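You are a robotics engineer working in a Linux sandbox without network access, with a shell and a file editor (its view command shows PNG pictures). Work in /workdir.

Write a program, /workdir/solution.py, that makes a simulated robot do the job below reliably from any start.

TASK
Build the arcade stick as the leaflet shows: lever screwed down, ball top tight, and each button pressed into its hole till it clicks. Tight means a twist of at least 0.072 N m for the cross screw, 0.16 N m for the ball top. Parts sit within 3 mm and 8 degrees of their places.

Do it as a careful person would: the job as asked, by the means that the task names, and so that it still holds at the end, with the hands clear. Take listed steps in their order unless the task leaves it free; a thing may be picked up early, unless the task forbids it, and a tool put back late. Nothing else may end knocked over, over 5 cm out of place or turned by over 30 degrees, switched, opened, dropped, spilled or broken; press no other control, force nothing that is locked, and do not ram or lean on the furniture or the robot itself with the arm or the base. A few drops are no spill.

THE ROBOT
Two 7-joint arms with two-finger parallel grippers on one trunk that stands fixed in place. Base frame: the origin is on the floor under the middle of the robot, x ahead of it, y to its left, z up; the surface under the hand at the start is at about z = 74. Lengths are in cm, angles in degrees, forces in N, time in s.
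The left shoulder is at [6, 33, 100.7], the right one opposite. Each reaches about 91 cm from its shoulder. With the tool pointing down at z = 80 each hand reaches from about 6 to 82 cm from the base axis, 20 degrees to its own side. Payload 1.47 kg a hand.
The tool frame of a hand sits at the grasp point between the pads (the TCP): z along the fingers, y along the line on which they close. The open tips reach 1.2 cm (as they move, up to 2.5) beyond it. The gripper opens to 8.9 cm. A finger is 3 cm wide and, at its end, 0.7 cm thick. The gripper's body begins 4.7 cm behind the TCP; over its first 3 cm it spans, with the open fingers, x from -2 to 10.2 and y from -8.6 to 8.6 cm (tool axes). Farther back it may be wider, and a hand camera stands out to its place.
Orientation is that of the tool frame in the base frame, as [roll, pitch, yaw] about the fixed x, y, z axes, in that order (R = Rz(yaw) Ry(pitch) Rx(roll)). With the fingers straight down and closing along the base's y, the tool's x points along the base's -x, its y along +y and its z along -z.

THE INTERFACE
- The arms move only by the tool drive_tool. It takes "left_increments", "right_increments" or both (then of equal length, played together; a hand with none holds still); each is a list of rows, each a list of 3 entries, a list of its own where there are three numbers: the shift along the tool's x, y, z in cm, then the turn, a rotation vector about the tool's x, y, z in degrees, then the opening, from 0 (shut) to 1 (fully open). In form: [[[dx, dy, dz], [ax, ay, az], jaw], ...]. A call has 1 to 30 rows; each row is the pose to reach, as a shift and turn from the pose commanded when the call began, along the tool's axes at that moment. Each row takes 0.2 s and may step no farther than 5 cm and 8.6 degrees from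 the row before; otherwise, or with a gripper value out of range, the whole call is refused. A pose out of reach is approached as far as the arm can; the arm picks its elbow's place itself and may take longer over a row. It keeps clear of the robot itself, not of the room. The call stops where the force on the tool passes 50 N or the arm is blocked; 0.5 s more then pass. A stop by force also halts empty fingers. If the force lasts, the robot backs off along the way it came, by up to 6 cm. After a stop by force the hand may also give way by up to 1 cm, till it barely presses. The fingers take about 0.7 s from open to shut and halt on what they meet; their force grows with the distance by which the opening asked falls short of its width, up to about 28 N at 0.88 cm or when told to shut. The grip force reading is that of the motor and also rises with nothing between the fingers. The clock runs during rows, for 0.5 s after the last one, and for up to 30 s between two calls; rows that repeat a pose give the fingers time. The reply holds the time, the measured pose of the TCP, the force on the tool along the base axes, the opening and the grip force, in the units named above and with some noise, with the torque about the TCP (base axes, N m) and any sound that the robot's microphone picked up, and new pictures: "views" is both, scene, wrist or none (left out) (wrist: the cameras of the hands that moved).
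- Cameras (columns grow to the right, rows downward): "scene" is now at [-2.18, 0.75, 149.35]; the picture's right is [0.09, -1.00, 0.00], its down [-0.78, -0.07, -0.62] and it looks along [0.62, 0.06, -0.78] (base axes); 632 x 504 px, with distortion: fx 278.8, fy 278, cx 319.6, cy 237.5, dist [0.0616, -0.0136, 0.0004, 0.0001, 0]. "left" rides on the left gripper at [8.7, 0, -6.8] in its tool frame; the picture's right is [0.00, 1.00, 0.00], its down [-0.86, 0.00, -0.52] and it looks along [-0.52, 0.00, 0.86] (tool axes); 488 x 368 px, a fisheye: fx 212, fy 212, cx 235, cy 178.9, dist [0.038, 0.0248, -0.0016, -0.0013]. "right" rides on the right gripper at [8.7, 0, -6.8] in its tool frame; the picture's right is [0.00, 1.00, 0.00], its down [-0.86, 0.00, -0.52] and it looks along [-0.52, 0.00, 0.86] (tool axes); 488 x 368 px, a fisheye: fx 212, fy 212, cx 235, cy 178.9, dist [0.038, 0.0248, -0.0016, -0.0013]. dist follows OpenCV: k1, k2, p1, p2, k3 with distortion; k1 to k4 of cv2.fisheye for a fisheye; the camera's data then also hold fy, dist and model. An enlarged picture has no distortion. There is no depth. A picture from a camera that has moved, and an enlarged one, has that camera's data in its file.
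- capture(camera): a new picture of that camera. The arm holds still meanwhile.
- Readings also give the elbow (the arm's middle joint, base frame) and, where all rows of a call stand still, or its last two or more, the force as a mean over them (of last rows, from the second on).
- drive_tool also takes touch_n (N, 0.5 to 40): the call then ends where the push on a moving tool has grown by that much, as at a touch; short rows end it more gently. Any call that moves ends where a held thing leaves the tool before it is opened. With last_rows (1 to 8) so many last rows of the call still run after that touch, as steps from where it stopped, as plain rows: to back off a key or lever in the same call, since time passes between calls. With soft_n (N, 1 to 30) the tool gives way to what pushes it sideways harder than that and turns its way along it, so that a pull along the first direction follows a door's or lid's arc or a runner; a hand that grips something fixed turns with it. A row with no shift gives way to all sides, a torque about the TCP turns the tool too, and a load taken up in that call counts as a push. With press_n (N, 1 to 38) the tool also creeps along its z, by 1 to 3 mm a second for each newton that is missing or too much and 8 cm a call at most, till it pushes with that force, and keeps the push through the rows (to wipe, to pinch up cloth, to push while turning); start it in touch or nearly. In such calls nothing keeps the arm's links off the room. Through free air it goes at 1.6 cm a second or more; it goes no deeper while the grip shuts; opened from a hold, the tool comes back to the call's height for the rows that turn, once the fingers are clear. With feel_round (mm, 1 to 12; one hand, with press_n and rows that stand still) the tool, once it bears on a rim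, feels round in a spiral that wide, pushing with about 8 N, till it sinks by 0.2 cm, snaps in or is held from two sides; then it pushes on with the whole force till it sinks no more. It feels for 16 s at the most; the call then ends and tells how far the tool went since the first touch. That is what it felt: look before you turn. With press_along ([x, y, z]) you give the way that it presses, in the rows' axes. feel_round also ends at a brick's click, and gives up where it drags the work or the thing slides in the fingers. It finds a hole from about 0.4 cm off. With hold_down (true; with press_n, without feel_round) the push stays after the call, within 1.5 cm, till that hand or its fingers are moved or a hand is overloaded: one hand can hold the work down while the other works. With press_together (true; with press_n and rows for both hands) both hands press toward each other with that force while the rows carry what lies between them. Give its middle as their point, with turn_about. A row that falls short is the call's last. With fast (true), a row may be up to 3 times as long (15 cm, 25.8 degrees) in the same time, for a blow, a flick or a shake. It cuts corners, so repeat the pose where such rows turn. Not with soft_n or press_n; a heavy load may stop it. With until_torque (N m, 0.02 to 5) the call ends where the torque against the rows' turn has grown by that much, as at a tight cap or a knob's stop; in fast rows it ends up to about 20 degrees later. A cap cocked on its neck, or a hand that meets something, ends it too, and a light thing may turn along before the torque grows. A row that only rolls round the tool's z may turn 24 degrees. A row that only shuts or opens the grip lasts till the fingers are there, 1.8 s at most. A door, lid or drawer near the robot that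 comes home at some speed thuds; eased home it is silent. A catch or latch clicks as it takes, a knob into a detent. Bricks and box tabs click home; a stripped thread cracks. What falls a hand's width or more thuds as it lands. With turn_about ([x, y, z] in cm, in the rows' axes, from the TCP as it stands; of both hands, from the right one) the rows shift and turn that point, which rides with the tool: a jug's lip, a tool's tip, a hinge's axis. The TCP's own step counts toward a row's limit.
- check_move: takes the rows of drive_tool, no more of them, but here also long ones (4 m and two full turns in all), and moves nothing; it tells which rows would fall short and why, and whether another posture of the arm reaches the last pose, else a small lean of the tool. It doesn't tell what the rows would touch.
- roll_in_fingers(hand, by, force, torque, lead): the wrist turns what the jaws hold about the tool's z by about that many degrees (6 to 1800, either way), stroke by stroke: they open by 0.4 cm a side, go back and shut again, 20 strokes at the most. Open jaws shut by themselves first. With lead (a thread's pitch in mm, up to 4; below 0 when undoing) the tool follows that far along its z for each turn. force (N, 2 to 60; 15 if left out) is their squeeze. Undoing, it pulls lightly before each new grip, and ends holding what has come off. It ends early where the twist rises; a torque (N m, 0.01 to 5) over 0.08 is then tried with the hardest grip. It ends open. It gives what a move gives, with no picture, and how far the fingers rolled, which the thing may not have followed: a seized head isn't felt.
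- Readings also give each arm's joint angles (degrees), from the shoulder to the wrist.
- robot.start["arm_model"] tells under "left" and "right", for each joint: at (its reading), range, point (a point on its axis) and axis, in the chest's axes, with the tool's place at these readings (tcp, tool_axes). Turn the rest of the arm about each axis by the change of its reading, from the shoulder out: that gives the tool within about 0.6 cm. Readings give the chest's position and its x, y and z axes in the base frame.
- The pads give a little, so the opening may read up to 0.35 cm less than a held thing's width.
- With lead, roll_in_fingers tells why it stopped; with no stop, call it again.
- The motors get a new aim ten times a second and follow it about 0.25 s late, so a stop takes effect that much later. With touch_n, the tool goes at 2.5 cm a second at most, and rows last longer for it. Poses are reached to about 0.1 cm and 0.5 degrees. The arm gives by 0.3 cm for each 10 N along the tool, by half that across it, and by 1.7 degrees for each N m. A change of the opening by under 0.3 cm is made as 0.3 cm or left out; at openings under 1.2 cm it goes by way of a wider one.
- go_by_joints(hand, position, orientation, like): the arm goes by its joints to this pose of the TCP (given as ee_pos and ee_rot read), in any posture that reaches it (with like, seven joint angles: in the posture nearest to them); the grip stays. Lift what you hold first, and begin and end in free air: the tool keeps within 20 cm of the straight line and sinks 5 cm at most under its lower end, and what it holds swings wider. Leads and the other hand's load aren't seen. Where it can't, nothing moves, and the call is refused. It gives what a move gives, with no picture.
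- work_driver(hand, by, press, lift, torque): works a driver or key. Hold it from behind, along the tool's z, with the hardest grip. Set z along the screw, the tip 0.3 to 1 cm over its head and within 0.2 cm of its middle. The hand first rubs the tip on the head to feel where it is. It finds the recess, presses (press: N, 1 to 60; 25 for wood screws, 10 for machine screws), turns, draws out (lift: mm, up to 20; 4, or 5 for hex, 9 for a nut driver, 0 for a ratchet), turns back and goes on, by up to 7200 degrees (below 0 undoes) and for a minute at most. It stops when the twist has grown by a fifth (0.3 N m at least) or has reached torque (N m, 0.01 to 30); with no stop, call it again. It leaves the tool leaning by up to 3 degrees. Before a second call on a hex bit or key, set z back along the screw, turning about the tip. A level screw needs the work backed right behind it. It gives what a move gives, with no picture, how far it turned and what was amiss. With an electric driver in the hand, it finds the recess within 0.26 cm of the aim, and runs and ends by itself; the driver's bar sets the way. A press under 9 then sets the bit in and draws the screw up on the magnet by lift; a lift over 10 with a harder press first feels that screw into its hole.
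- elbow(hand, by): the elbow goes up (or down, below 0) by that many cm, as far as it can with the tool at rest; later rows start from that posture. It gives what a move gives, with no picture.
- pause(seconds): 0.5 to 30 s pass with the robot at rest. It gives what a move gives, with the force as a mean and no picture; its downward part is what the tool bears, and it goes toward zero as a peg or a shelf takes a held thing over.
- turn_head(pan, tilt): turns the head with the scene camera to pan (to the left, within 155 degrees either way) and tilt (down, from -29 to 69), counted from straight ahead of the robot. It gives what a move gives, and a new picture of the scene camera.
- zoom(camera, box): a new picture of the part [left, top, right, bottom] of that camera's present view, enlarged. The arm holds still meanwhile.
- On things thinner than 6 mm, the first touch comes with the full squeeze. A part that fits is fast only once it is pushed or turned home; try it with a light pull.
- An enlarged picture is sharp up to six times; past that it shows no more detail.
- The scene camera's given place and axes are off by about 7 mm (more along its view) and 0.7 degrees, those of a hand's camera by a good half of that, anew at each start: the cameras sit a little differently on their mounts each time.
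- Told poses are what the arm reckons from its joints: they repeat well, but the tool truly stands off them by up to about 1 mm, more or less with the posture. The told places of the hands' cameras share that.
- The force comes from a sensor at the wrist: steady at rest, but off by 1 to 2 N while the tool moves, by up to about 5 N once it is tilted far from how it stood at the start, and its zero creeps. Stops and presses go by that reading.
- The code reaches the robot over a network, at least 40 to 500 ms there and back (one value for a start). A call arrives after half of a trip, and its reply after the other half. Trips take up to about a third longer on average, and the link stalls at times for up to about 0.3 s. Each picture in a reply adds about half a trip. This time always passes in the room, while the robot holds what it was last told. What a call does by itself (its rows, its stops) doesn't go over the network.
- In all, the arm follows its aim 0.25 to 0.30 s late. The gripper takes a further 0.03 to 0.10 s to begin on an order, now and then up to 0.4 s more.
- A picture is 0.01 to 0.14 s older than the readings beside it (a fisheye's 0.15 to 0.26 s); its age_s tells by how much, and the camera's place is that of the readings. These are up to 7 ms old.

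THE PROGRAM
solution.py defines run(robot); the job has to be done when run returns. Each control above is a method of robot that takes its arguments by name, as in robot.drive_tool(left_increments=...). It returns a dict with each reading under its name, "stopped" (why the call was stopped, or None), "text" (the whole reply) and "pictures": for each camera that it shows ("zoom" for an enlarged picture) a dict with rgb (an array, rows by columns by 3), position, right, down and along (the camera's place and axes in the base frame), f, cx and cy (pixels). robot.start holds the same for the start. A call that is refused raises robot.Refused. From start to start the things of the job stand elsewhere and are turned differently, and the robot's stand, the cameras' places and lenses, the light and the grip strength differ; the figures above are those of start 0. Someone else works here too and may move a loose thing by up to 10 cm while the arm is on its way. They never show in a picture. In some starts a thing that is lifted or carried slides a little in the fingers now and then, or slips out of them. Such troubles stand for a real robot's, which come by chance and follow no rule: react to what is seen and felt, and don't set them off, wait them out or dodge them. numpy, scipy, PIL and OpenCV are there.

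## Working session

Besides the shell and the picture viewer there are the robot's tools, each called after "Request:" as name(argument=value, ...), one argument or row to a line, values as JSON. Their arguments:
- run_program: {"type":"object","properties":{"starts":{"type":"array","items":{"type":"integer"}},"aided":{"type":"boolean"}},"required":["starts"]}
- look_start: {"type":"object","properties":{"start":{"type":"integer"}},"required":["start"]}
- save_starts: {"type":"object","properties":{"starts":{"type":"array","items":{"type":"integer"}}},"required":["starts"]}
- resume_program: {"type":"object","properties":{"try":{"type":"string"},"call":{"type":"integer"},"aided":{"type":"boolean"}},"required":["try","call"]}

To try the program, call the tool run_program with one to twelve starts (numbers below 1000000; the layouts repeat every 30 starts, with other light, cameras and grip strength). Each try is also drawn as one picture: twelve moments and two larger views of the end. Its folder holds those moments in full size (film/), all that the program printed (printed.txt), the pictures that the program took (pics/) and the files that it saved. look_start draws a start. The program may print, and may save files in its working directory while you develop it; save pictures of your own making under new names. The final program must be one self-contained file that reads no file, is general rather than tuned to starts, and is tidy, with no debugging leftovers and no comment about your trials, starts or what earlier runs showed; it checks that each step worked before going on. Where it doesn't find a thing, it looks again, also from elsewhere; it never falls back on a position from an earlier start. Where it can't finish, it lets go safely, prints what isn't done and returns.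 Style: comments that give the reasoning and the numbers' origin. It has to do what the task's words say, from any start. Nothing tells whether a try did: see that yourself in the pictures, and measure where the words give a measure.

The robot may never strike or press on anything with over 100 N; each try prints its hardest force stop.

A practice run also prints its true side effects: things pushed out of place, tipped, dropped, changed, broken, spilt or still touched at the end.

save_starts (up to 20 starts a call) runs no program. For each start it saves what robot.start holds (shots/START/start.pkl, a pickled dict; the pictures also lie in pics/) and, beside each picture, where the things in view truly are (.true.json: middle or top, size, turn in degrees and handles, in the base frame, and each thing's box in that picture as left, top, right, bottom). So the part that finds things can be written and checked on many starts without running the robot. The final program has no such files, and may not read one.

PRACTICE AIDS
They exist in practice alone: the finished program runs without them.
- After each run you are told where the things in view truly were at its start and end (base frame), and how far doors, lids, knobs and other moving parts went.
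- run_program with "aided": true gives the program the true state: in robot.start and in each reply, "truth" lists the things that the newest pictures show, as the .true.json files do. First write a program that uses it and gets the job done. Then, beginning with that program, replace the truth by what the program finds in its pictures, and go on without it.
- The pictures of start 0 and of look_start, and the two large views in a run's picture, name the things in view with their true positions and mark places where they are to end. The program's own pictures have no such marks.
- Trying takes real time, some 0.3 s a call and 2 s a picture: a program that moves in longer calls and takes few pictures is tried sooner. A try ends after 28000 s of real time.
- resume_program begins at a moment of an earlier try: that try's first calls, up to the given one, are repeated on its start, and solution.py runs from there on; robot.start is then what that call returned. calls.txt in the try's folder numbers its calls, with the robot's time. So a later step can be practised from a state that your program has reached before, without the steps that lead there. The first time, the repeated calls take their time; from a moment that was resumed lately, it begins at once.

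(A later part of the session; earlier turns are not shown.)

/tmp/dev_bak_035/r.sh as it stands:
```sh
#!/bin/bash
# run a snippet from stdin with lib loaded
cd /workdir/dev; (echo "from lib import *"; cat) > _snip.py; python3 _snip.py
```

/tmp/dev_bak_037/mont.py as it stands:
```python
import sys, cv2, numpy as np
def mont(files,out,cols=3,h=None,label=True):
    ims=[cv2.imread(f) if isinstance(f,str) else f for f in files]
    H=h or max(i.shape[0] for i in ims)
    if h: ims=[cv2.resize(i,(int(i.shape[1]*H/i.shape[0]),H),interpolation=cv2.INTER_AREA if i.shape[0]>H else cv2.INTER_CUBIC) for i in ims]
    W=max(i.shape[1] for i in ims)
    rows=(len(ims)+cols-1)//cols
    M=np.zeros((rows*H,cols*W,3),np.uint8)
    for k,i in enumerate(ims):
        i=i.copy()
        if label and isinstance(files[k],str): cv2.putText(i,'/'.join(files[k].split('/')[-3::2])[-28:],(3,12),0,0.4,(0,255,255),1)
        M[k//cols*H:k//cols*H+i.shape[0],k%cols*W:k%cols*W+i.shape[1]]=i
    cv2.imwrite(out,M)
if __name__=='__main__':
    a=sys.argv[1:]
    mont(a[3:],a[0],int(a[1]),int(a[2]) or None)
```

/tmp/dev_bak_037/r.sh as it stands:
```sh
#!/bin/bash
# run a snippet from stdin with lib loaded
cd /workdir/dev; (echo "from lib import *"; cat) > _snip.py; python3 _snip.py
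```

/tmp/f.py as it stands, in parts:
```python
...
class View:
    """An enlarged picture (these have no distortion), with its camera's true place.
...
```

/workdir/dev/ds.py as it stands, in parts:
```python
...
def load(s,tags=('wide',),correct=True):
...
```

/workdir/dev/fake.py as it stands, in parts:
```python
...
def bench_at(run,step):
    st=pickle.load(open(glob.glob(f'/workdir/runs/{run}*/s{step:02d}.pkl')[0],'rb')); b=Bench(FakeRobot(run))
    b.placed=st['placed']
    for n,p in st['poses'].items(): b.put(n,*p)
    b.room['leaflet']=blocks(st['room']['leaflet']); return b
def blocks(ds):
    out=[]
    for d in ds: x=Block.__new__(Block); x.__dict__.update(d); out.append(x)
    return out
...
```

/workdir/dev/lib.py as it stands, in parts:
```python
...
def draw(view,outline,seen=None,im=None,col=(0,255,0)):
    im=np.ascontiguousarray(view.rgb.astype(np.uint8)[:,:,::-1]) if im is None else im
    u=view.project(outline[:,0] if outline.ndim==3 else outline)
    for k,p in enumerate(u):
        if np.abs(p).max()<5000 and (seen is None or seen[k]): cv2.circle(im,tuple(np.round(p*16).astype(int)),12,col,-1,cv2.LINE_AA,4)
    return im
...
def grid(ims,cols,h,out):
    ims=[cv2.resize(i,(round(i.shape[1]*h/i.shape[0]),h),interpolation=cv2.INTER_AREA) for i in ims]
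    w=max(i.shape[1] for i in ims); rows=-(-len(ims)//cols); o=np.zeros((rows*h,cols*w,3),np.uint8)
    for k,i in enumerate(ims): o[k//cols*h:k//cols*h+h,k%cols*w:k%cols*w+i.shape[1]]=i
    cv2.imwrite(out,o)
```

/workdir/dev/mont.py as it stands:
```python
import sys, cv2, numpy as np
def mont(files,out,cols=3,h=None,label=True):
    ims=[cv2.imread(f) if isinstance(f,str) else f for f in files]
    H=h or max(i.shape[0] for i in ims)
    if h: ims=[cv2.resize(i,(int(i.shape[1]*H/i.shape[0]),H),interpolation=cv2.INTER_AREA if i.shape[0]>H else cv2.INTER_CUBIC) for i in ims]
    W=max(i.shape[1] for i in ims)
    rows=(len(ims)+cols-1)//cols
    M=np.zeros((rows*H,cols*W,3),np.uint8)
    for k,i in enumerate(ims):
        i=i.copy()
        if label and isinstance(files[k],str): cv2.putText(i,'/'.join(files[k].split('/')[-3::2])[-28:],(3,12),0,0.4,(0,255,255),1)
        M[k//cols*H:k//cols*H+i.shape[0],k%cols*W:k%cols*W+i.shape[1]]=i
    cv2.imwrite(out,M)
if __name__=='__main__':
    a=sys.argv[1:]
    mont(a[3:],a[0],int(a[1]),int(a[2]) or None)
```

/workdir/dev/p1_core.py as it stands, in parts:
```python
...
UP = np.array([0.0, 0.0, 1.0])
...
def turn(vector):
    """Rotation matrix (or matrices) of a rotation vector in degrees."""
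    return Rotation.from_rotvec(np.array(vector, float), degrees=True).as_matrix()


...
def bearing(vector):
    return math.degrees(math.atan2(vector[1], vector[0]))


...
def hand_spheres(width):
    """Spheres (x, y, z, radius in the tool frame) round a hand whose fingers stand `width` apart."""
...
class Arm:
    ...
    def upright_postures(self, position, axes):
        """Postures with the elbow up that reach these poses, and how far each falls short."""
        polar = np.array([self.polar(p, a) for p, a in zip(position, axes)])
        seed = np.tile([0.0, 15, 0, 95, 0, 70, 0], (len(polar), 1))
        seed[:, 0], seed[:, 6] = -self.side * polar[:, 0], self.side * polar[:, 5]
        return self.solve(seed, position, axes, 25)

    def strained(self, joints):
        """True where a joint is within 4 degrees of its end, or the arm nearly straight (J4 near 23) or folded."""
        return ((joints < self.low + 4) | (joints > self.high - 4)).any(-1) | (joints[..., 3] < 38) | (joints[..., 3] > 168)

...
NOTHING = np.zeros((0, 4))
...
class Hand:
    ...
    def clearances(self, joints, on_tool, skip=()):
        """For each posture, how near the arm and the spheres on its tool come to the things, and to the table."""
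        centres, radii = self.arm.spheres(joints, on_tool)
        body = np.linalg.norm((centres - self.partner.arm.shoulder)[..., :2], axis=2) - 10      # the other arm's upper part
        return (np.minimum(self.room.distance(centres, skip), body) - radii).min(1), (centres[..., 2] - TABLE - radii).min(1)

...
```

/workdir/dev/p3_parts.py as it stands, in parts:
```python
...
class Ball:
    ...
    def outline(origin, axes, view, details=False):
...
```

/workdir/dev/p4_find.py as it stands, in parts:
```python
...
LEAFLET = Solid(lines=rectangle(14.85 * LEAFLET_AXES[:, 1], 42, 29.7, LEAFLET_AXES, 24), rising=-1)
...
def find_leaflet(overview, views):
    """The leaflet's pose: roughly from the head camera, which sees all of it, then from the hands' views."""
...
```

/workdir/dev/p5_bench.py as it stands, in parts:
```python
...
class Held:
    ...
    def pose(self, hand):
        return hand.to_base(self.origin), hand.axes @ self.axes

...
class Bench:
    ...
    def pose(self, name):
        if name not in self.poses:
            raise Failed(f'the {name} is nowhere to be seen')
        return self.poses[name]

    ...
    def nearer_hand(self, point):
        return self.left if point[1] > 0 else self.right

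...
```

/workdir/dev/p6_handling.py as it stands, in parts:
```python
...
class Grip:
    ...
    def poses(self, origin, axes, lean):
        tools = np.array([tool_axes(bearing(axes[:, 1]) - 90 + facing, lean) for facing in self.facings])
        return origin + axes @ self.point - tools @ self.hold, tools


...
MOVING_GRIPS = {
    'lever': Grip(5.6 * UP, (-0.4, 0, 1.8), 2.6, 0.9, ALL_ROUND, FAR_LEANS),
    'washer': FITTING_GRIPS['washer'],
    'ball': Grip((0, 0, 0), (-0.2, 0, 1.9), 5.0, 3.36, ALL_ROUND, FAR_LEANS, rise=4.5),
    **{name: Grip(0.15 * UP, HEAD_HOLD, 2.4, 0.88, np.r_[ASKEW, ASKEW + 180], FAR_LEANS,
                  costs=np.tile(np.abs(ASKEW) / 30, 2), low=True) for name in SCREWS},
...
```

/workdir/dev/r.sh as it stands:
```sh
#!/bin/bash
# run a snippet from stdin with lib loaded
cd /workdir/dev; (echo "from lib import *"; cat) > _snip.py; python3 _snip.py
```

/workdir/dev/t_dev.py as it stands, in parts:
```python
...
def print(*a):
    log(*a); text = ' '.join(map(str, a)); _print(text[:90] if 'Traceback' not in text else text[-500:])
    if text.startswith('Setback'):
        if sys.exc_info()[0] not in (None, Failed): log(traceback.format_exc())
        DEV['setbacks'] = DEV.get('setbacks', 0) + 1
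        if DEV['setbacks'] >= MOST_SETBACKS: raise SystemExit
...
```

View /workdir/runs/038_start144/film.png

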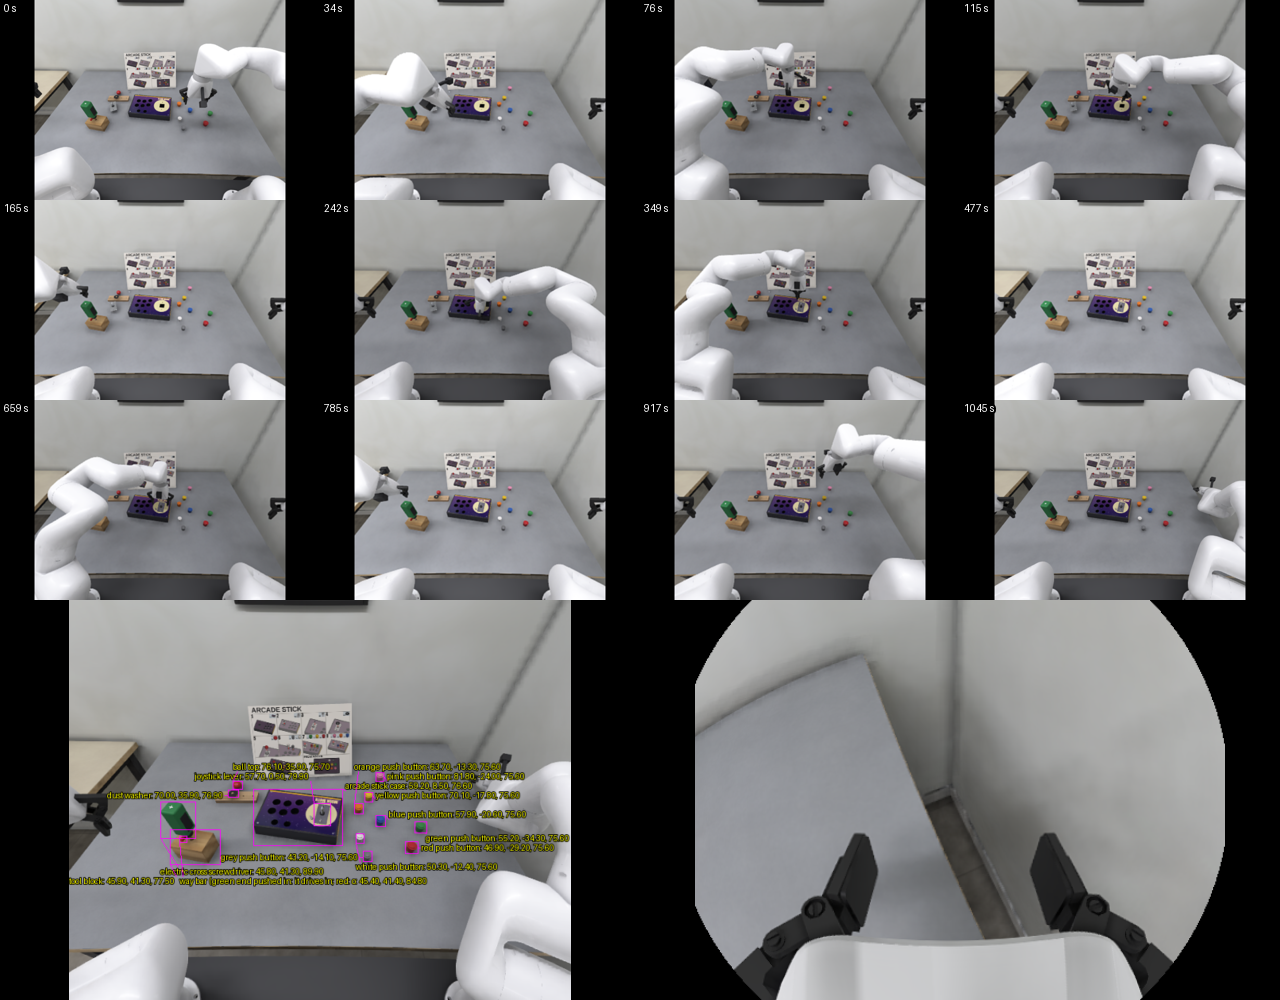

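```bash
cd /workdir; f() { sed -n "/$2/,/$3/p" runs/038_start$1/log.txt | cut -c1-165 | grep -v 'sight . \(case\|driver\)\|inspect \(red\|ball\)' | head -$4; echo; }; f 154 'STEP bring' 'END' 40; f 165 'STEP bring' END 60
```

```text
[141 259s] STEP bring_case_within_reach (real 242)
[141 259s]  slide (array([-8.,  8.,  0.]), ['pink', 'first screw'])
[147 276s]  sight r pink #8 q 0.00 err [ 9.69  3.48 -0.03] tilt 0.0/0
[147 276s]  grip pink r lean 0 reach 57 w 4.64 at [48.42  4.36 82.37]
[147 276s] Setback: the pink is not where it was.
[255 470s]  inspect pink [39.2  1.  74. ] True #11 q 0.82 err [ 0.03 -0.03 -0.04] tilt 0.0/0
[271 505s]  inspect first screw [60.63  5.62 74.35] True #14 q 0.61 err [ 0.05 -0.03  0.02] tilt 80.0/79
[279 518s]  inspect second screw [79.93 28.76 74.35] True #16 q 0.55 err [ 0.04 -0.09  0.03] tilt 80.0/80
[279 518s]  survey []
[279 518s]  slide (array([-8.,  8.,  0.]), ['pink', 'first screw'])
[286 537s]  sight r pink #17 q 0.98 err [-0.04 -0.15 -0.02] tilt 0.0/0
[289 544s]  grip pink r lean 0 reach 48 w 3.28 at [39.18  1.53 78.36]
[293 556s]   lower touch off [ 0.02 -0.01  0.31] F [-0.1 -0.1  0.6]
[295 560s]  set down [ 54.54 -36.03  82.41]
[299 568s]  sight r first screw #18 q 0.76 err [ 0.08 -0.04 -0.  ] tilt 80.0/79
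[302 577s]  grip first screw r lean 0 reach 69 w 0.86 at [62.12  6.53 76.42]
[303 579s]  set down [62.12  6.56 80.48]
[303 579s] Setback: the first screw cannot be carried to its place.
[304 582s]  set down [62.13  6.55 84.39]
[408 767s]  inspect pink [ 54.09 -36.02  74.  ] True #21 q 0.94 err [-0.04 -0.05  0.05] tilt 0.0/0
[427 804s]  inspect second screw [79.92 28.72 74.35] True #24 q 0.60 err [-0.01 -0.08  0.11] tilt 80.0/80
[427 804s]  survey ['first screw MISSING']
[428 808s]  set down [ 28.05 -46.7  107.98]
[428 808s] Setback: the first screw cannot be carried to its place.
[429 810s]  set down [ 28.05 -46.7  107.98]
[478 874s] !! drive_tool stopped in row 4 (right hand): the held thing left the tool; the commanded pose is now the measured one thud
[478 874s]  survey ['first screw MISSING']
[478 874s] Setback: the first screw has slipped out of the fingers.
[478 874s] END real 963

[141 215s] STEP bring_case_within_reach (real 228)
[141 215s]  slide (array([-18.,   5.,   0.]), ['lever', 'blue', 'orange', 'pink', 'second screw'])
[147 231s]  sight r lever #8 q 0.81 err [-0.04 -0.04  0.02] tilt 0.0/0 yaw -0.1
[150 236s]  grip lever r lean 0 reach 61 w 0.87 at [48.57 11.03 81.47]
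[154 246s]   lower touch off [ 0.09 -0.02  0.45] F [-0.3 -0.7  0.2]
[156 250s]  set down [ 51.44 -32.9   85.61]
[160 254s]  sight r blue #9 q 0.00 err [ 1.25 -4.64 -0.03] tilt 0.0/0
[160 254s]  grip blue r lean 0 reach 49 w 4.59 at [ 50.4  -12.25  82.28]
[160 254s] Setback: the blue is not where it was.
[265 404s]  inspect blue [47.61 -7.75 74.  ] True #12 q 0.88 err [-0.08  0.   -0.02] tilt 0.0/0
[284 440s]  inspect first screw [56.73 14.21 74.35] True #15 q 0.37 err [-0.02 -0.06  0.07] tilt 80.0/79
[293 458s]  inspect second screw [60.54 20.39 74.35] True #17 q 0.52 err [ 0.01 -0.    0.09] tilt 80.0/80
[293 458s]  survey []
[293 458s]  slide (array([-18.,   5.,   0.]), ['orange', 'pink', 'blue', 'first screw'])
[297 464s]  sight l orange #18 q 0.90 err [-0.06  0.08  0.02] tilt 0.0/0
[300 469s]  grip orange l lean 0 reach 58 w 3.33 at [55.47  2.1  78.31]
[304 477s]   lower touch off [ 0.01 -0.07  0.51] F [ 0.   0.5 -0.1]
[306 480s]  set down [39.57 23.83 82.5 ]
[310 486s]  sight l pink #19 q 0.90 err [0.02 0.06 0.06] tilt 0.0/0
[313 491s]  grip pink l lean 0 reach 53 w 3.27 at [45.94 -1.15 78.47]
[317 502s]   lower touch off [-0.04  0.01  0.41] F [-0.5  0.7  0. ]
[319 505s]  set down [39.51 36.24 82.52]
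[326 517s]  sight r blue #20 q 0.91 err [-0.05 -0.02 -0.02] tilt 0.0/0
[329 522s]  grip blue r lean 0 reach 49 w 3.27 at [48.19 -7.52 78.36]
[333 532s]   lower touch off [-0.01  0.01  0.33] F [-0.1 -0.7  0.2]
[335 535s]  set down [ 54.56 -23.89  82.39]
[341 547s]  sight l first screw #21 q 0.72 err [-0.07  0.01  0.07] tilt 80.0/79
[344 554s]  grip first screw l lean 0 reach 55 w 0.93 at [58.16 15.23 76.48]
[345 556s]  set down [58.21 15.24 80.5 ]
[345 556s] Setback: the first screw cannot be carried to its place.
[346 559s]  set down [58.15 15.15 84.47]
[348 563s] !! drive_tool stopped in row 19 (left hand): the held thing left the tool; the commanded pose is now the measured one thud
[348 563s]  REST FAILED left [-31.4 -36.4  13.9 132.1   8.3  83.5   9.3] [ 35.45  39.22 106.47]
[348 563s]  survey ['first screw MISSING']
[348 563s] Setback: the first screw has slipped out of the fingers.
[451 710s]  inspect blue [ 53.75 -24.1   74.  ] True #24 q 0.86 err [-0.04  0.03  0.02] tilt 0.0/0
[470 749s]  inspect first screw [35.7  32.71 74.35] True #27 q 0.35 err [-0.14 -0.1   0.02] tilt 80.0/80
[478 762s]  inspect second screw [60.53 20.28 74.35] True #29 q 0.50 err [-0.04 -0.06  0.08] tilt 80.0/80
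[478 762s]  survey []
[478 762s]  slide (array([-18.,   5.,   0.]), [])
[487 780s]  grip case r lean 0 reach 62 w 7.11 at [ 63.89 -12.13  78.84]
[492 791s] STEP set_lever_in lever (real 850)
[496 797s]  sight r lever #32 q 0.81 err [-0.   -0.04  0.05] tilt 0.0/0 yaw -0.1
[499 804s]  grip lever r lean 0 reach 45 w 4.41 at [ 51.11 -33.06  78.74]
[504 811s]  held lever #33 q 0.75 hold [-0.03 -0.01  2.34] z [ 0.01  0.01 -1.  ] err [ 0.04 -0.02  0.08] tilt 0.8/0 yaw 0.5
[511 822s]   lower free off [-0.03  0.04 -0.  ] F [-0.4 -0.5 -1.4]
[516 829s]  seat lever True h 0.14 #35 q 0.80 err [ 0.09 -0.04  0.18] tilt 0.0/0 yaw 0.4
[516 829s] STEP set_screw_in first screw (real 891)
[523 840s]  sight l first screw #36 q 0.63 err [-0.15  0.05  0.03] tilt 80.0/80
[525 844s]   lower touch off [ 0.02 -0.06  0.1 ] F [0.1 0.7 1.1]
[526 846s]  grip first screw l lean 0 reach 30 w 0.93 at [36.09 32.26 76.49]
[530 856s]   lower touch off [0.12 0.06 0.25] F [0.2 0.6 0.2]
[532 860s]  set down [36.31  5.42 80.51]
[540 870s]  inspect first screw [36.06  5.95 74.37] True #38 q 0.47 err [-0.1  -0.06  0.06] tilt 80.0/80
[547 885s]  sight r first screw #39 q 0.67 err [-0.07 -0.02  0.09] tilt 80.0/80
[549 890s]   lower touch off [ 0.03 -0.01  0.07] F [-0.4 -1.   0.6]
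[550 891s]  grip first screw r lean 0 reach 49 w 0.87 at [34.91  7.07 76.51]
[565 916s]  held first screw #41 q 0.80 hold [-1.05  0.01  2.01] z [-0.01  0.   -1.  ] err [-0.03 -0.03  0.07] tilt 0.7/1
[569 920s]  held first screw #42 q 0.77 hold [-1.09 -0.02  2.02] z [-0.01  0.   -1.  ] err [-0.02 -0.03  0.06] tilt 0.3/1
[578 929s]   lower free off [ 0.   -0.06 -0.02] F [-0.8 -0.6 -0.4]
```

```bash
cd /workdir; f() { sed -n "/$2/,/$3/p" runs/038_start$1/log.txt | cut -c1-165 | grep -v 'sight . \(case\|driver\)\|inspect \(red\|ball\)' | head -$4; echo; }; f 148 'STEP bring' 'STEP drive' 48; cat dev/fake.py
```

```text
[138 209s] STEP bring_case_within_reach (real 217)
[138 209s]  slide (array([-11.,  -5.,   0.]), [])
[147 227s]  grip case r lean 0 reach 60 w 7.35 at [60.81 -7.4  78.93]
[152 237s] STEP set_lever_in lever (real 248)
[158 248s]  sight l lever #9 q 0.84 err [-0.11 -0.05 -0.  ] tilt 0.0/0 yaw -0.1
[161 254s]  grip lever l lean 0 reach 67 w 4.4 at [70.23 14.62 78.75]
[166 262s]  held lever #10 q 0.78 hold [-0.02  0.04  2.38] z [ 0.03  0.   -1.  ] err [-0.08  0.05 -0.04] tilt 1.9/0 yaw -0.1
[173 270s]   lower touch off [ 0.07 -0.04  2.2 ] F [ 0.  -0.6  0. ]
[174 276s]   feel ['the left tool went since the first touch: [-0.03, 0.27, -2.32]'] : it sank and bears again, or is held from
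[179 283s]  seat lever True h 0.12 #12 q 0.66 err [-0.03 -0.06  0.19] tilt 0.0/0 yaw 0.0
[179 283s] STEP set_screw_in first screw (real 296)
[183 291s]  sight l first screw #13 q 0.58 err [-0.15 -0.11  0.05] tilt 80.0/80
[186 297s]  grip first screw l lean 45 reach 82 w 0.93 at [88.04 33.87 76.79]
[191 312s]   lower touch off [-0.02 -0.05  0.33] F [ 0.4 -0.2 -0.6]
[193 315s]  set down [36.49 10.05 80.87]
[201 328s]  inspect first screw [35.95  8.94 74.37] True #15 q 0.53 err [-0.11 -0.03  0.04] tilt 80.0/80
[209 347s]  sight r first screw #16 q 0.68 err [-0.06 -0.07  0.06] tilt 80.0/80
[211 351s]   lower touch off [-0.05  0.01  0.14] F [-0.2  0.1  0.3]
[212 352s]  grip first screw r lean 0 reach 53 w 0.87 at [36.87 10.15 76.55]
[227 374s]  held first screw #18 q 0.76 hold [-1.08 -0.01  2.08] z [-0.13 -0.   -0.99] err [0.01 0.1  0.11] tilt 7.2/6
[231 381s]  held first screw #19 q 0.74 hold [-1.03 -0.03  2.04] z [-0.1  -0.01 -0.99] err [-0.08  0.06  0.16] tilt 1.4/2
[240 389s]   lower free off [0.03 0.05 0.02] F [-0.4 -0.1  0.4]
[245 396s]  seat first screw True h 0.45 #21 q 0.71 err [-0.03 -0.03  0.02] tilt 0.0/0
[245 396s] STEP set_screw_in second screw (real 423)
[247 401s]  grip second screw l lean 15 reach 26 w 8.87 at [ 28.05  46.77 107.94]
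[247 401s] Setback: the left hand finds no clear way.
[359 562s]  inspect second screw [71.46 25.69 74.35] True #26 q 0.60 err [-0.01 -0.05  0.09] tilt 80.0/80
[359 562s]  survey []
[361 568s]  grip second screw l lean 15 reach 26 w 2.36 at [ 28.01  46.74 108.16]
[361 568s] Setback: the left hand finds no clear way.
[474 727s]  inspect second screw [71.54 25.63 74.35] True #31 q 0.66 err [-0.03 -0.06  0.08] tilt 80.0/80
[474 727s]  survey []
[479 737s]  sight l second screw #32 q 0.72 err [ 0.04 -0.01  0.08] tilt 80.0/80
[483 745s]  grip second screw l lean 15 reach 66 w 2.36 at [71.02 25.02 76.8 ]
[483 745s] Setback: the fingers did not get hold of the second screw.
[487 764s]  joints from afar left
[599 917s]  inspect second screw [69.14 17.85 74.35] True #37 q 0.55 err [ 0.08 -0.09  0.04] tilt 80.0/80
[599 917s]  survey []
[603 922s]  sight l second screw #38 q 0.55 err [ 0.01 -0.1   0.04] tilt 80.0/80
[605 926s]   lower touch off [0.01 0.01 0.17] F [-0.4  0.2  0.5]
[606 928s]  grip second screw l lean 15 reach 65 w 0.87 at [69.2  18.33 76.78]
[610 942s]   lower touch off [0.07 0.03 0.3 ] F [ 0.4 -0.1  0.4]
[612 945s]  set down [36.08  9.02 80.76]
[620 955s]  inspect second screw [36.06  8.95 74.37] True #40 q 0.48 err [-0.12 -0.06  0.12] tilt 80.0/80
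[628 972s]  sight r second screw #41 q 0.69 err [-0.01 -0.01  0.12] tilt 80.0/80
[630 977s]   lower touch off [-0.03  0.04  0.08] F [0.2 0.4 0. ]
[631 978s]  grip second screw r lean 0 reach 52 w 0.87 at [34.85  9.96 76.55]
[646 1003s]  held second screw #43 q 0.68 hold [-1.19  0.04  2.08] z [-0.01 -0.   -1.  ] err [-0.05  0.05  0.09] tilt 0.8/0

from lib import *
class FakeRobot:
    Refused=KeyError
    def check_move(s,**k): return dict(text="")
    def __init__(s,run):
        st=pickle.load(open(sorted(glob.glob(f'/workdir/runs/{run}*/s[0-9]*.pkl'))[0],'rb'))
        s.start=pickle.load(open(sorted(glob.glob('/workdir/shots/*/start.pkl'))[0],'rb')); s.start.update(st['start'])
def bench_at(run,step):
    st=pickle.load(open(glob.glob(f'/workdir/runs/{run}*/s{step:02d}.pkl')[0],'rb')); b=Bench(FakeRobot(run))
    b.placed=st['placed']
    for n,p in st['poses'].items(): b.put(n,*p)
    b.room['leaflet']=blocks(st['room']['leaflet']); return b
def blocks(ds):
    out=[]
    for d in ds: x=Block.__new__(Block); x.__dict__.update(d); out.append(x)
    return out
def setpose(h,p,A,j=None):
    h.position,h.axes=p,A; h.joints=h.arm.upright_postures(p[None],A[None])[0][0] if j is None else j
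def why(h,position,axes):
    posture=h.arm.upright_postures(position[None],axes[None])[0][0]; goal=h.arm.polar(position,axes,posture[6])
    print('from',h.arm.polar(h.position,h.axes,h.joints[6]),'to',goal,posture)
    for corners in h.routes(goal):
        path=h.sample(corners); P,A=h.arm.poses(path[None]); j=h.joints[None]; msg='ok'
        width,load=(h.width,h.held.spheres()) if h.held else (h.opening,NOTHING); low=(99,)
        for k in range(len(path)):
            j,short=h.arm.solve(j,P[:,k],A[:,k],3)
            if short[0]>=(1.5 if abs(j[0,5])<15 else .3) or not ((j>h.arm.low+1)&(j<h.arm.high-1)).all(): msg=f'IK at {k} short {short[0]:.2f} {j[0].round()}'; break
            low=min(low,(round(float(np.minimum(*h.clearances(j,np.vstack([hand_spheres(width),load])))[0]),1),k))
        else:
            if h.arm.strained(j)[0]: msg=f'strained {j[0].round()}'
        print('  ',len(path),corners[2,1:3].round(),msg,low)
```

```bash
cd /workdir/dev; cat test_plan.py | head -40; ls /workdir/runs/*/s01.pkl | sed 's/.*start//; s/\/.*//' | awk '{print $1%30}' | sort -n | uniq | tr '\n' ' '; ./r.sh <<'E'
from fake import *
for run,step,name in (('038_start146',4,'second screw'),('038_start173',10,'white')):
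    b=bench_at(run,step); L=b.room['leaflet'][0]; A=L.axes
    print(run,'lower edge middle',L.centre[:2]-10*A[:,1],'yaw',bearing(A[:,0]),name,b.pose(name)[0],bearing(b.pose(name)[1][:,2]))
    g=MOVING_GRIPS[name]; o,ax=b.pose(name); h=b.nearer_hand(o)
    for lean in g.leans:
        P,T=g.poses(o,ax,lean); j,short=h.arm.upright_postures(P+.45*UP,T); ok=(short<.05)&~h.arm.strained(j)
        on=hand_spheres(g.opening); th,tb=h.clearances(j,on,[name]); th2,_=h.clearances(j,on,[name,'leaflet'])
        j2,s2=h.arm.upright_postures(P+g.rise*UP,T); ok2=(s2<.05)&~h.arm.strained(j2); th3,_=h.clearances(j2,on,[name])
        print(' lean',lean,[(round(bearing(T[k,:,0])),round(th[k],1),round(th2[k],1),round(tb[k],1),round(th3[k],1) if ok2[k] else None) for k in np.flatnonzero(ok)])
E
```

```text
from fake import *
import time, collections
def restpose(h):
    p=h.arm.shoulder+26*heading(32*h.arm.side); p[2]=108; return p,tool_axes(32*h.arm.side)
rng=np.random.default_rng(int(sys.argv[1]) if len(sys.argv)>1 else 0); N=int(sys.argv[2]) if len(sys.argv)>2 else 120
res=collections.Counter(); bad=[]; t=time.time()
for run in ('027_start61','027_start65'):
    b=bench_at(run,1); n=0
    while n<N//2:
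        h=b.hands[rng.integers(2)]; h.opening=h.width=5
        p=np.array([rng.uniform(32,85),rng.uniform(-55,55),rng.choice([77.5,81.5])]); lean=rng.choice([-40,-30,-20,20,30,40,50,60,65])
        f=rng.uniform(-180,180); A=tool_axes(bearing(p-h.arm.shoulder)+f,lean)
        if merits(h,p[None],A[None],5,4)[0]==-np.inf: continue
        n+=1; p=p+4*UP
        setpose(h,*restpose(h)); path=h.plan(p,A)
        j=h.arm.upright_postures(p[None],A[None])[0][0]
        if path is not None: j=h.rehearse(path[0][None],path[1][None])[0][0,-1]
        setpose(h,p,A,j); back=h.plan(*restpose(h))
        res[(path is not None,back is not None)]+=1
        if path is None or back is None: bad.append((run,h.name,p,f,lean)); print(path is not None,back is not None,h.name,round(level_gap(p,h.arm.shoulder)),p[2],'facing',round(f),'lean',lean,j.round())
print(res,time.time()-t); pickle.dump(bad,open('/tmp/bad.pkl','wb'))
1 2 3 4 5 6 7 8 10 11 12 15 18 19 20 21 22 23 24 25 26 27 28 29 038_start146 lower edge middle [83.447  4.454] yaw -88.99341482474127 second screw [80.319 19.157 74.44 ] -149.79407528544016
 lean 0 []
 lean 15 [(-15, np.float64(-2.6), np.float64(5.1), np.float64(0.5), np.float64(-0.9)), (0, np.float64(-2.9), np.float64(5.5), np.float64(0.5), np.float64(-1.2)), (15, np.float64(-2.7), np.float64(6.2), np.float64(0.5), np.float64(-1.0)), (30, np.float64(-1.9), np.float64(6.6), np.float64(0.5), np.float64(-0.3))]
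 lean 30 [(-15, np.float64(-0.7), np.float64(3.4), np.float64(0.5), np.float64(1.0)), (0, np.float64(-0.4), np.float64(4.3), np.float64(0.5), np.float64(1.3)), (15, np.float64(-0.7), np.float64(4.5), np.float64(0.5), np.float64(1.0)), (30, np.float64(-0.9), np.float64(4.4), np.float64(0.5), np.float64(0.8)), (45, np.float64(-0.9), np.float64(4.3), np.float64(0.5), np.float64(0.8))]
 lean 45 [(-15, np.float64(-0.4), np.float64(1.9), np.float64(0.5), np.float64(1.3)), (0, np.float64(-0.1), np.float64(1.8), np.float64(0.5), np.float64(1.6)), (15, np.float64(-0.4), np.float64(1.6), np.float64(0.5), np.float64(1.3)), (30, np.float64(-0.6), np.float64(1.4), np.float64(0.5), np.float64(1.1)), (45, np.float64(-0.6), np.float64(1.9), np.float64(0.5), np.float64(1.0))]
 lean 60 [(-15, np.float64(-1.6), np.float64(-1.6), np.float64(0.5), np.float64(0.0)), (0, np.float64(-1.6), np.float64(-1.6), np.float64(0.5), np.float64(1.7)), (15, np.float64(-1.7), np.float64(-1.7), np.float64(0.5), np.float64(1.2)), (30, np.float64(-1.5), np.float64(-1.5), np.float64(0.5), np.float64(1.2)), (45, np.float64(-0.9), np.float64(-0.9), np.float64(0.5), np.float64(1.0))]
038_start173 lower edge middle [80.503 -3.387] yaw -94.29497958345294 white [ 87.779 -28.715  74.   ] 0.0
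 lean 0 []
 lean 15 []
 lean 30 [(0, np.float64(-3.5), np.float64(17.3), np.float64(2.1), np.float64(-2.2)), (15, np.float64(-2.5), np.float64(17.6), np.float64(2.1), np.float64(-2.2)), (30, np.float64(-2.0), np.float64(18.2), np.float64(2.1), np.float64(-2.0)), (-15, np.float64(-4.1), np.float64(16.5), np.float64(2.1), np.float64(-3.2))]
 lean 45 [(0, np.float64(-3.4), np.float64(13.8), np.float64(2.1), np.float64(-2.1)), (15, np.float64(-2.0), np.float64(14.5), np.float64(2.1), np.float64(-1.0)), (30, np.float64(-0.5), np.float64(16.4), np.float64(2.1), np.float64(-0.4)), (45, np.float64(-0.3), np.float64(18.7), np.float64(2.1), np.float64(-0.3)), (-30, np.float64(-5.0), np.float64(12.6), np.float64(2.1), np.float64(-3.3)), (-15, np.float64(-3.4), np.float64(13.6), np.float64(2.1), np.float64(-3.1))]
 lean 60 [(0, np.float64(-2.6), np.float64(1.5), np.float64(2.0), np.float64(-1.3)), (15, np.float64(-1.3), np.float64(3.7), np.float64(2.0), np.float64(-1.0)), (30, np.float64(-0.3), np.float64(5.8), np.float64(2.0), np.float64(-0.3)), (45, np.float64(-0.1), np.float64(17.1), np.float64(2.0), np.float64(-0.1)), (-45, np.float64(-5.8), np.float64(9.0), np.float64(2.0), np.float64(-4.4)), (-30, np.float64(-4.6), np.float64(10.1), np.float64(2.0), np.float64(-3.9)), (-15, np.float64(-4.0), np.float64(3.8), np.float64(2.0), np.float64(-2.3))]
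```

```bash
cd /workdir/dev; ./r.sh <<'E'
from fake import *
import json
T={}
for d in glob.glob('/workdir/shots/*'):
    for f in glob.glob(d+'/pics/*.true.json')+glob.glob(d+'/*.true.json'):
        t=json.load(open(f)); t=t['things'] if isinstance(t,dict) else t
        for x in t:
            if 'leaflet' in x['name']: T[int(d.split('/')[-1])%30]=x
for f in glob.glob('/workdir/runs/0[23]*/v*.pkl')[::9]:
    x=pickle.load(open(f,'rb'))[4].get('arcade stick leaflet')
    if x: T.setdefault(int(f.split('start')[1].split('/')[0])%30,x)
print(len(T),next(iter(T.values())))
for f in sorted(glob.glob('/workdir/runs/03[58]*/s01.pkl')):
    s=int(f.split('start')[1].split('/')[0]); L=blocks(pickle.load(open(f,'rb'))['room']['leaflet'])[0]; o=L.centre[:2]-10*L.axes[:,1]
    if s%30 in T:
        x=T[s%30]; A=turn(x['yaw']*UP)[:2,:2]; print(s,((o-x['centre'][:2])@A).round(1),round(bearing(L.axes[:,0])-x['yaw'],1),end=' | ')
pickle.dump(T,open('/workdir/dev/leaflets.pkl','wb'))
E
cd /workdir/runs/038_start173; python3 - <<'E'
import json,glob
out=[]
for f in sorted(glob.glob('pics/*_zoom.json')):
    p=json.load(open(f))['position']
    if p[0]>60 and p[1]<0 and p[2]>105: out.append(f[:-5]+'.png')
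print(out[:8]); import subprocess; subprocess.run(['python3','/workdir/dev/mont.py','/tmp/a.png','3','480']+out[:6],check=True)
E
```

```text
['pics/041_zoom.png', 'pics/045_zoom.png', 'pics/545_zoom.png', 'pics/549_zoom.png', 'pics/565_zoom.png', 'pics/569_zoom.png', 'pics/644_zoom.png', 'pics/648_zoom.png']Traceback (most recent call last):
  File "/workdir/dev/_snip.py", line 11, in <module>
    x=pickle.load(open(f,'rb'))[4].get('arcade stick leaflet')
      ~~~~~~~~~~~~~~~~~~~~~~~~~^^^
IndexError: tuple index out of range
```

```bash
cd /workdir/dev; ./r.sh <<'E'
from fake import *
import json
T={}
for d in glob.glob('/workdir/shots/*'):
    for f in glob.glob(d+'/pics/*.true.json')+glob.glob(d+'/*.true.json'):
        t=json.load(open(f)); t=t['things'] if isinstance(t,dict) else t
        for x in t:
            if 'leaflet' in x['name']: T[int(d.split('/')[-1])%30]=x
print(len(T))
for d in glob.glob('/workdir/runs/03[58]*'):
    x=pickle.load(open(sorted(glob.glob(d+'/v*.pkl'))[-1],'rb'))[4].get('arcade stick leaflet')
    if x: T.setdefault(int(d.split('start')[1])%30,x)
print(len(T),next(iter(T.values())))
for f in sorted(glob.glob('/workdir/runs/03[58]*/s01.pkl')):
    s=int(f.split('start')[1].split('/')[0]); L=blocks(pickle.load(open(f,'rb'))['room']['leaflet'])[0]; o=L.centre[:2]-10*L.axes[:,1]
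    if s%30 in T:
        x=T[s%30]; A=turn(x['yaw']*UP)[:2,:2]; print(s,((o-x['centre'][:2])@A).round(1),round(bearing(L.axes[:,0])-x['yaw'],1),end=' | ')
pickle.dump(T,open('/workdir/dev/leaflets.pkl','wb'))
E
```

```text
0
17 {'name': 'arcade stick leaflet', 'centre': [93.0, 4.4, 87.3], 'size': [42.0, 19.3, 26.5], 'yaw': -90.0, 'tilt': 0, 'foot_top_z': [74.0, 100.5]}
130 [ 0.2 -9.9] 0.6 | 135 [-0.6 -8.8] 0.2 | 138 [-0.1 -9.6] 0.1 | 139 [ 0.2 -9.5] -0.2 | 140 [ -0. -10.] 0.7 | 141 [-0.1 -9.2] 0.6 | 142 [-0.3 -8.1] -0.8 | 143 [ 0.1 -9.7] -0.1 | 144 [ 0.1 -9. ] 0.3 | 145 [ 0.1 -9.5] -0.0 | 146 [-0.1 -9.6] 1.0 | 147 [-0.3 -9.5] -0.6 | 148 [  0.2 -10.3] 1.7 | 149 [ 0.1 -9.6] 0.0 | 153 [ 0.2 -9.1] 0.5 | 154 [-0.1 -9.3] -0.3 | 158 [-0.2 -9.4] -0.6 | 165 [-0.3 -9.2] 0.2 | 169 [-0.2 -9.6] -1.0 | 173 [ 0.1 -9.1] -1.3 | 
```

View /tmp/a.png

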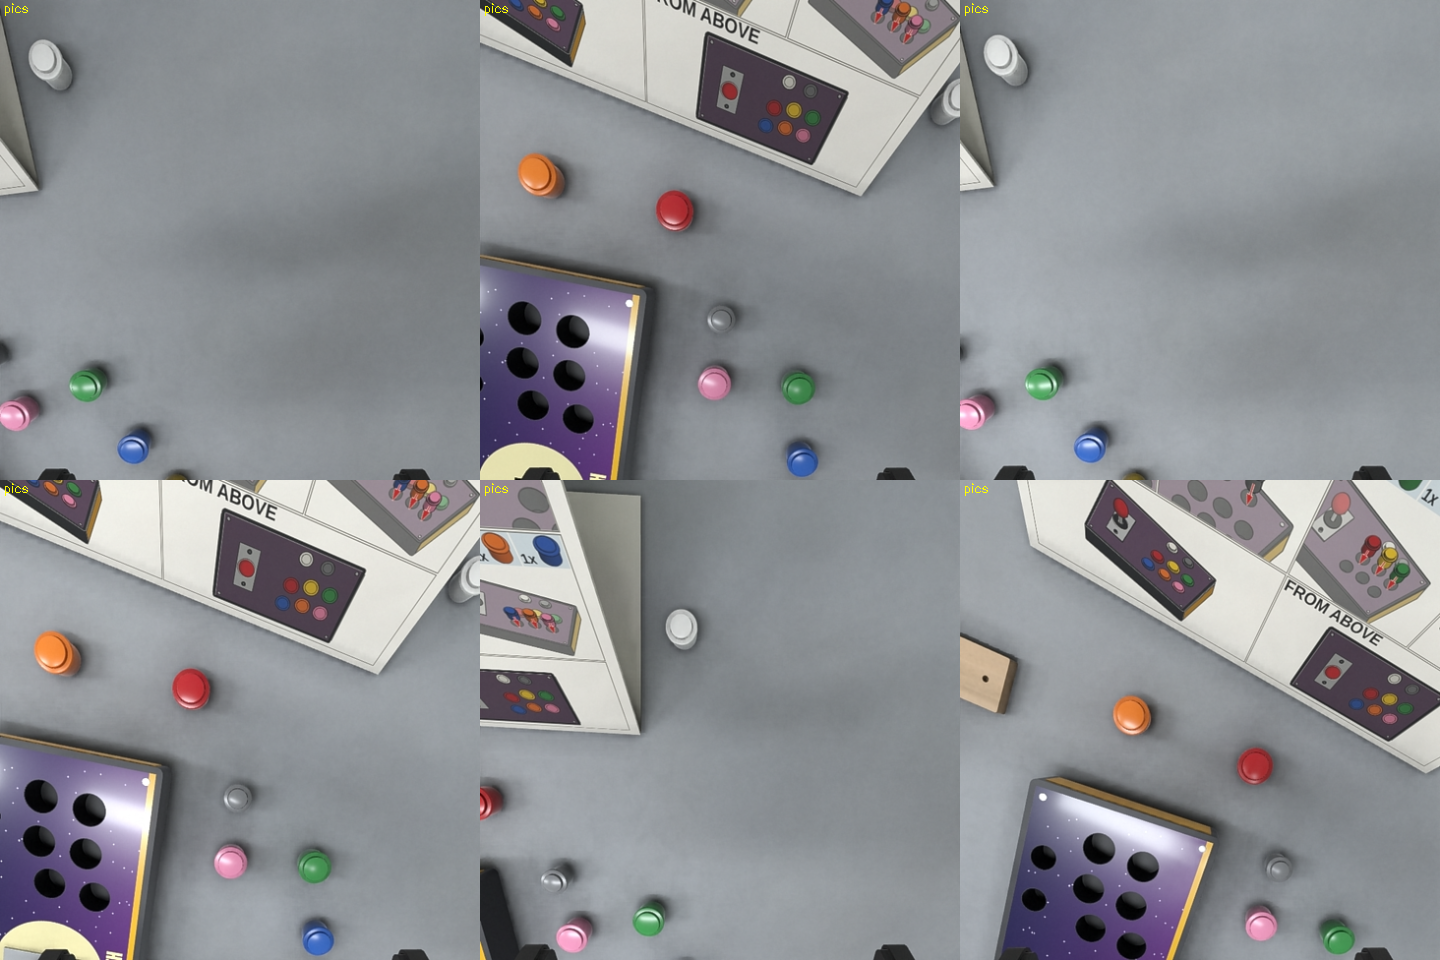

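```bash
cd /workdir/dev; cat > rv.py <<'E'
from fake import *
import json
def run_views(d,n=11):
    st=pickle.load(open(d+'/s01.pkl','rb')); out=[]
    for k,f in enumerate(sorted(glob.glob(d+'/pics/*_zoom.json'),key=lambda f:int(os.path.basename(f).split('_')[0]))[:n]):
        p=json.load(open(f)); p['rgb']=cv2.imread(f[:-5]+'.png')[:,:,::-1]
        e=np.zeros(6) if k<3 else st['hands'][int(p['position'][1]<0)][1]
        v=View(p,e); v.tool=None; v.load=NOTHING; v.err=e; out.append(v)
    return out
E
./r.sh <<'E'
from rv import *
T=pickle.load(open('leaflets.pkl','rb')); ims=[]
for d in sorted(glob.glob('/workdir/runs/03[58]*')):
    s=int(d.split('start')[1]); V=run_views(d); x=T[s%30]; A=turn(x['yaw']*UP)
    o,ax=find_leaflet(V[2],V[3:]); print(s,((o-x['centre'])@A)[:2].round(1),round(bearing(ax[:,0])-x['yaw'],1),'x',round(x['centre'][0]-9.65),end=' | ')
    if s in (142,135,148):
        for v in V[3:]:
            if v.eye[0]>60 and abs(v.eye[1])<20: ims.append(draw(v,LEAFLET.outline(o,ax,v)))
grid(ims,3,500,'/tmp/a.png')
E
```

```text
130 [ 0.1 -9.4] 0.5 x 83 | 135 [-0.8 -9.4] -0.2 x 84 | 138 [-0.1 -9.3] -0.2 x 81 | 139 [-0.1 -9.4] -0.3 x 82 | 140 [ 0.  -9.3] 0.2 x 83 | 141 [-0.1 -9.4] 0.5 x 79 | 142 [-0.  -9.3] -0.6 x 85 | 143 [ 0.1 -9.4] 0.1 x 80 | 144 [ 0.1 -9.5] 0.0 x 83 | 145 [ 0.  -9.3] -0.1 x 85 | 146 [-0.1 -9.3] 0.4 x 83 | 147 [-0.1 -9.4] -0.2 x 82 | 148 [ 0.1 -9.3] 0.5 x 89 | 149 [ 0.  -9.3] -0.2 x 89 | 153 [ 0.1 -9.3] 0.4 x 84 | 154 [ 0.  -9.4] -0.5 x 81 | 158 [-0.1 -9.4] -0.7 x 81 | 165 [-0.1 -9.5] -0.1 x 84 | 169 [-0.1 -9.4] -0.4 x 82 | 173 [ 0.1 -9.4] 0.2 x 80 | 
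```

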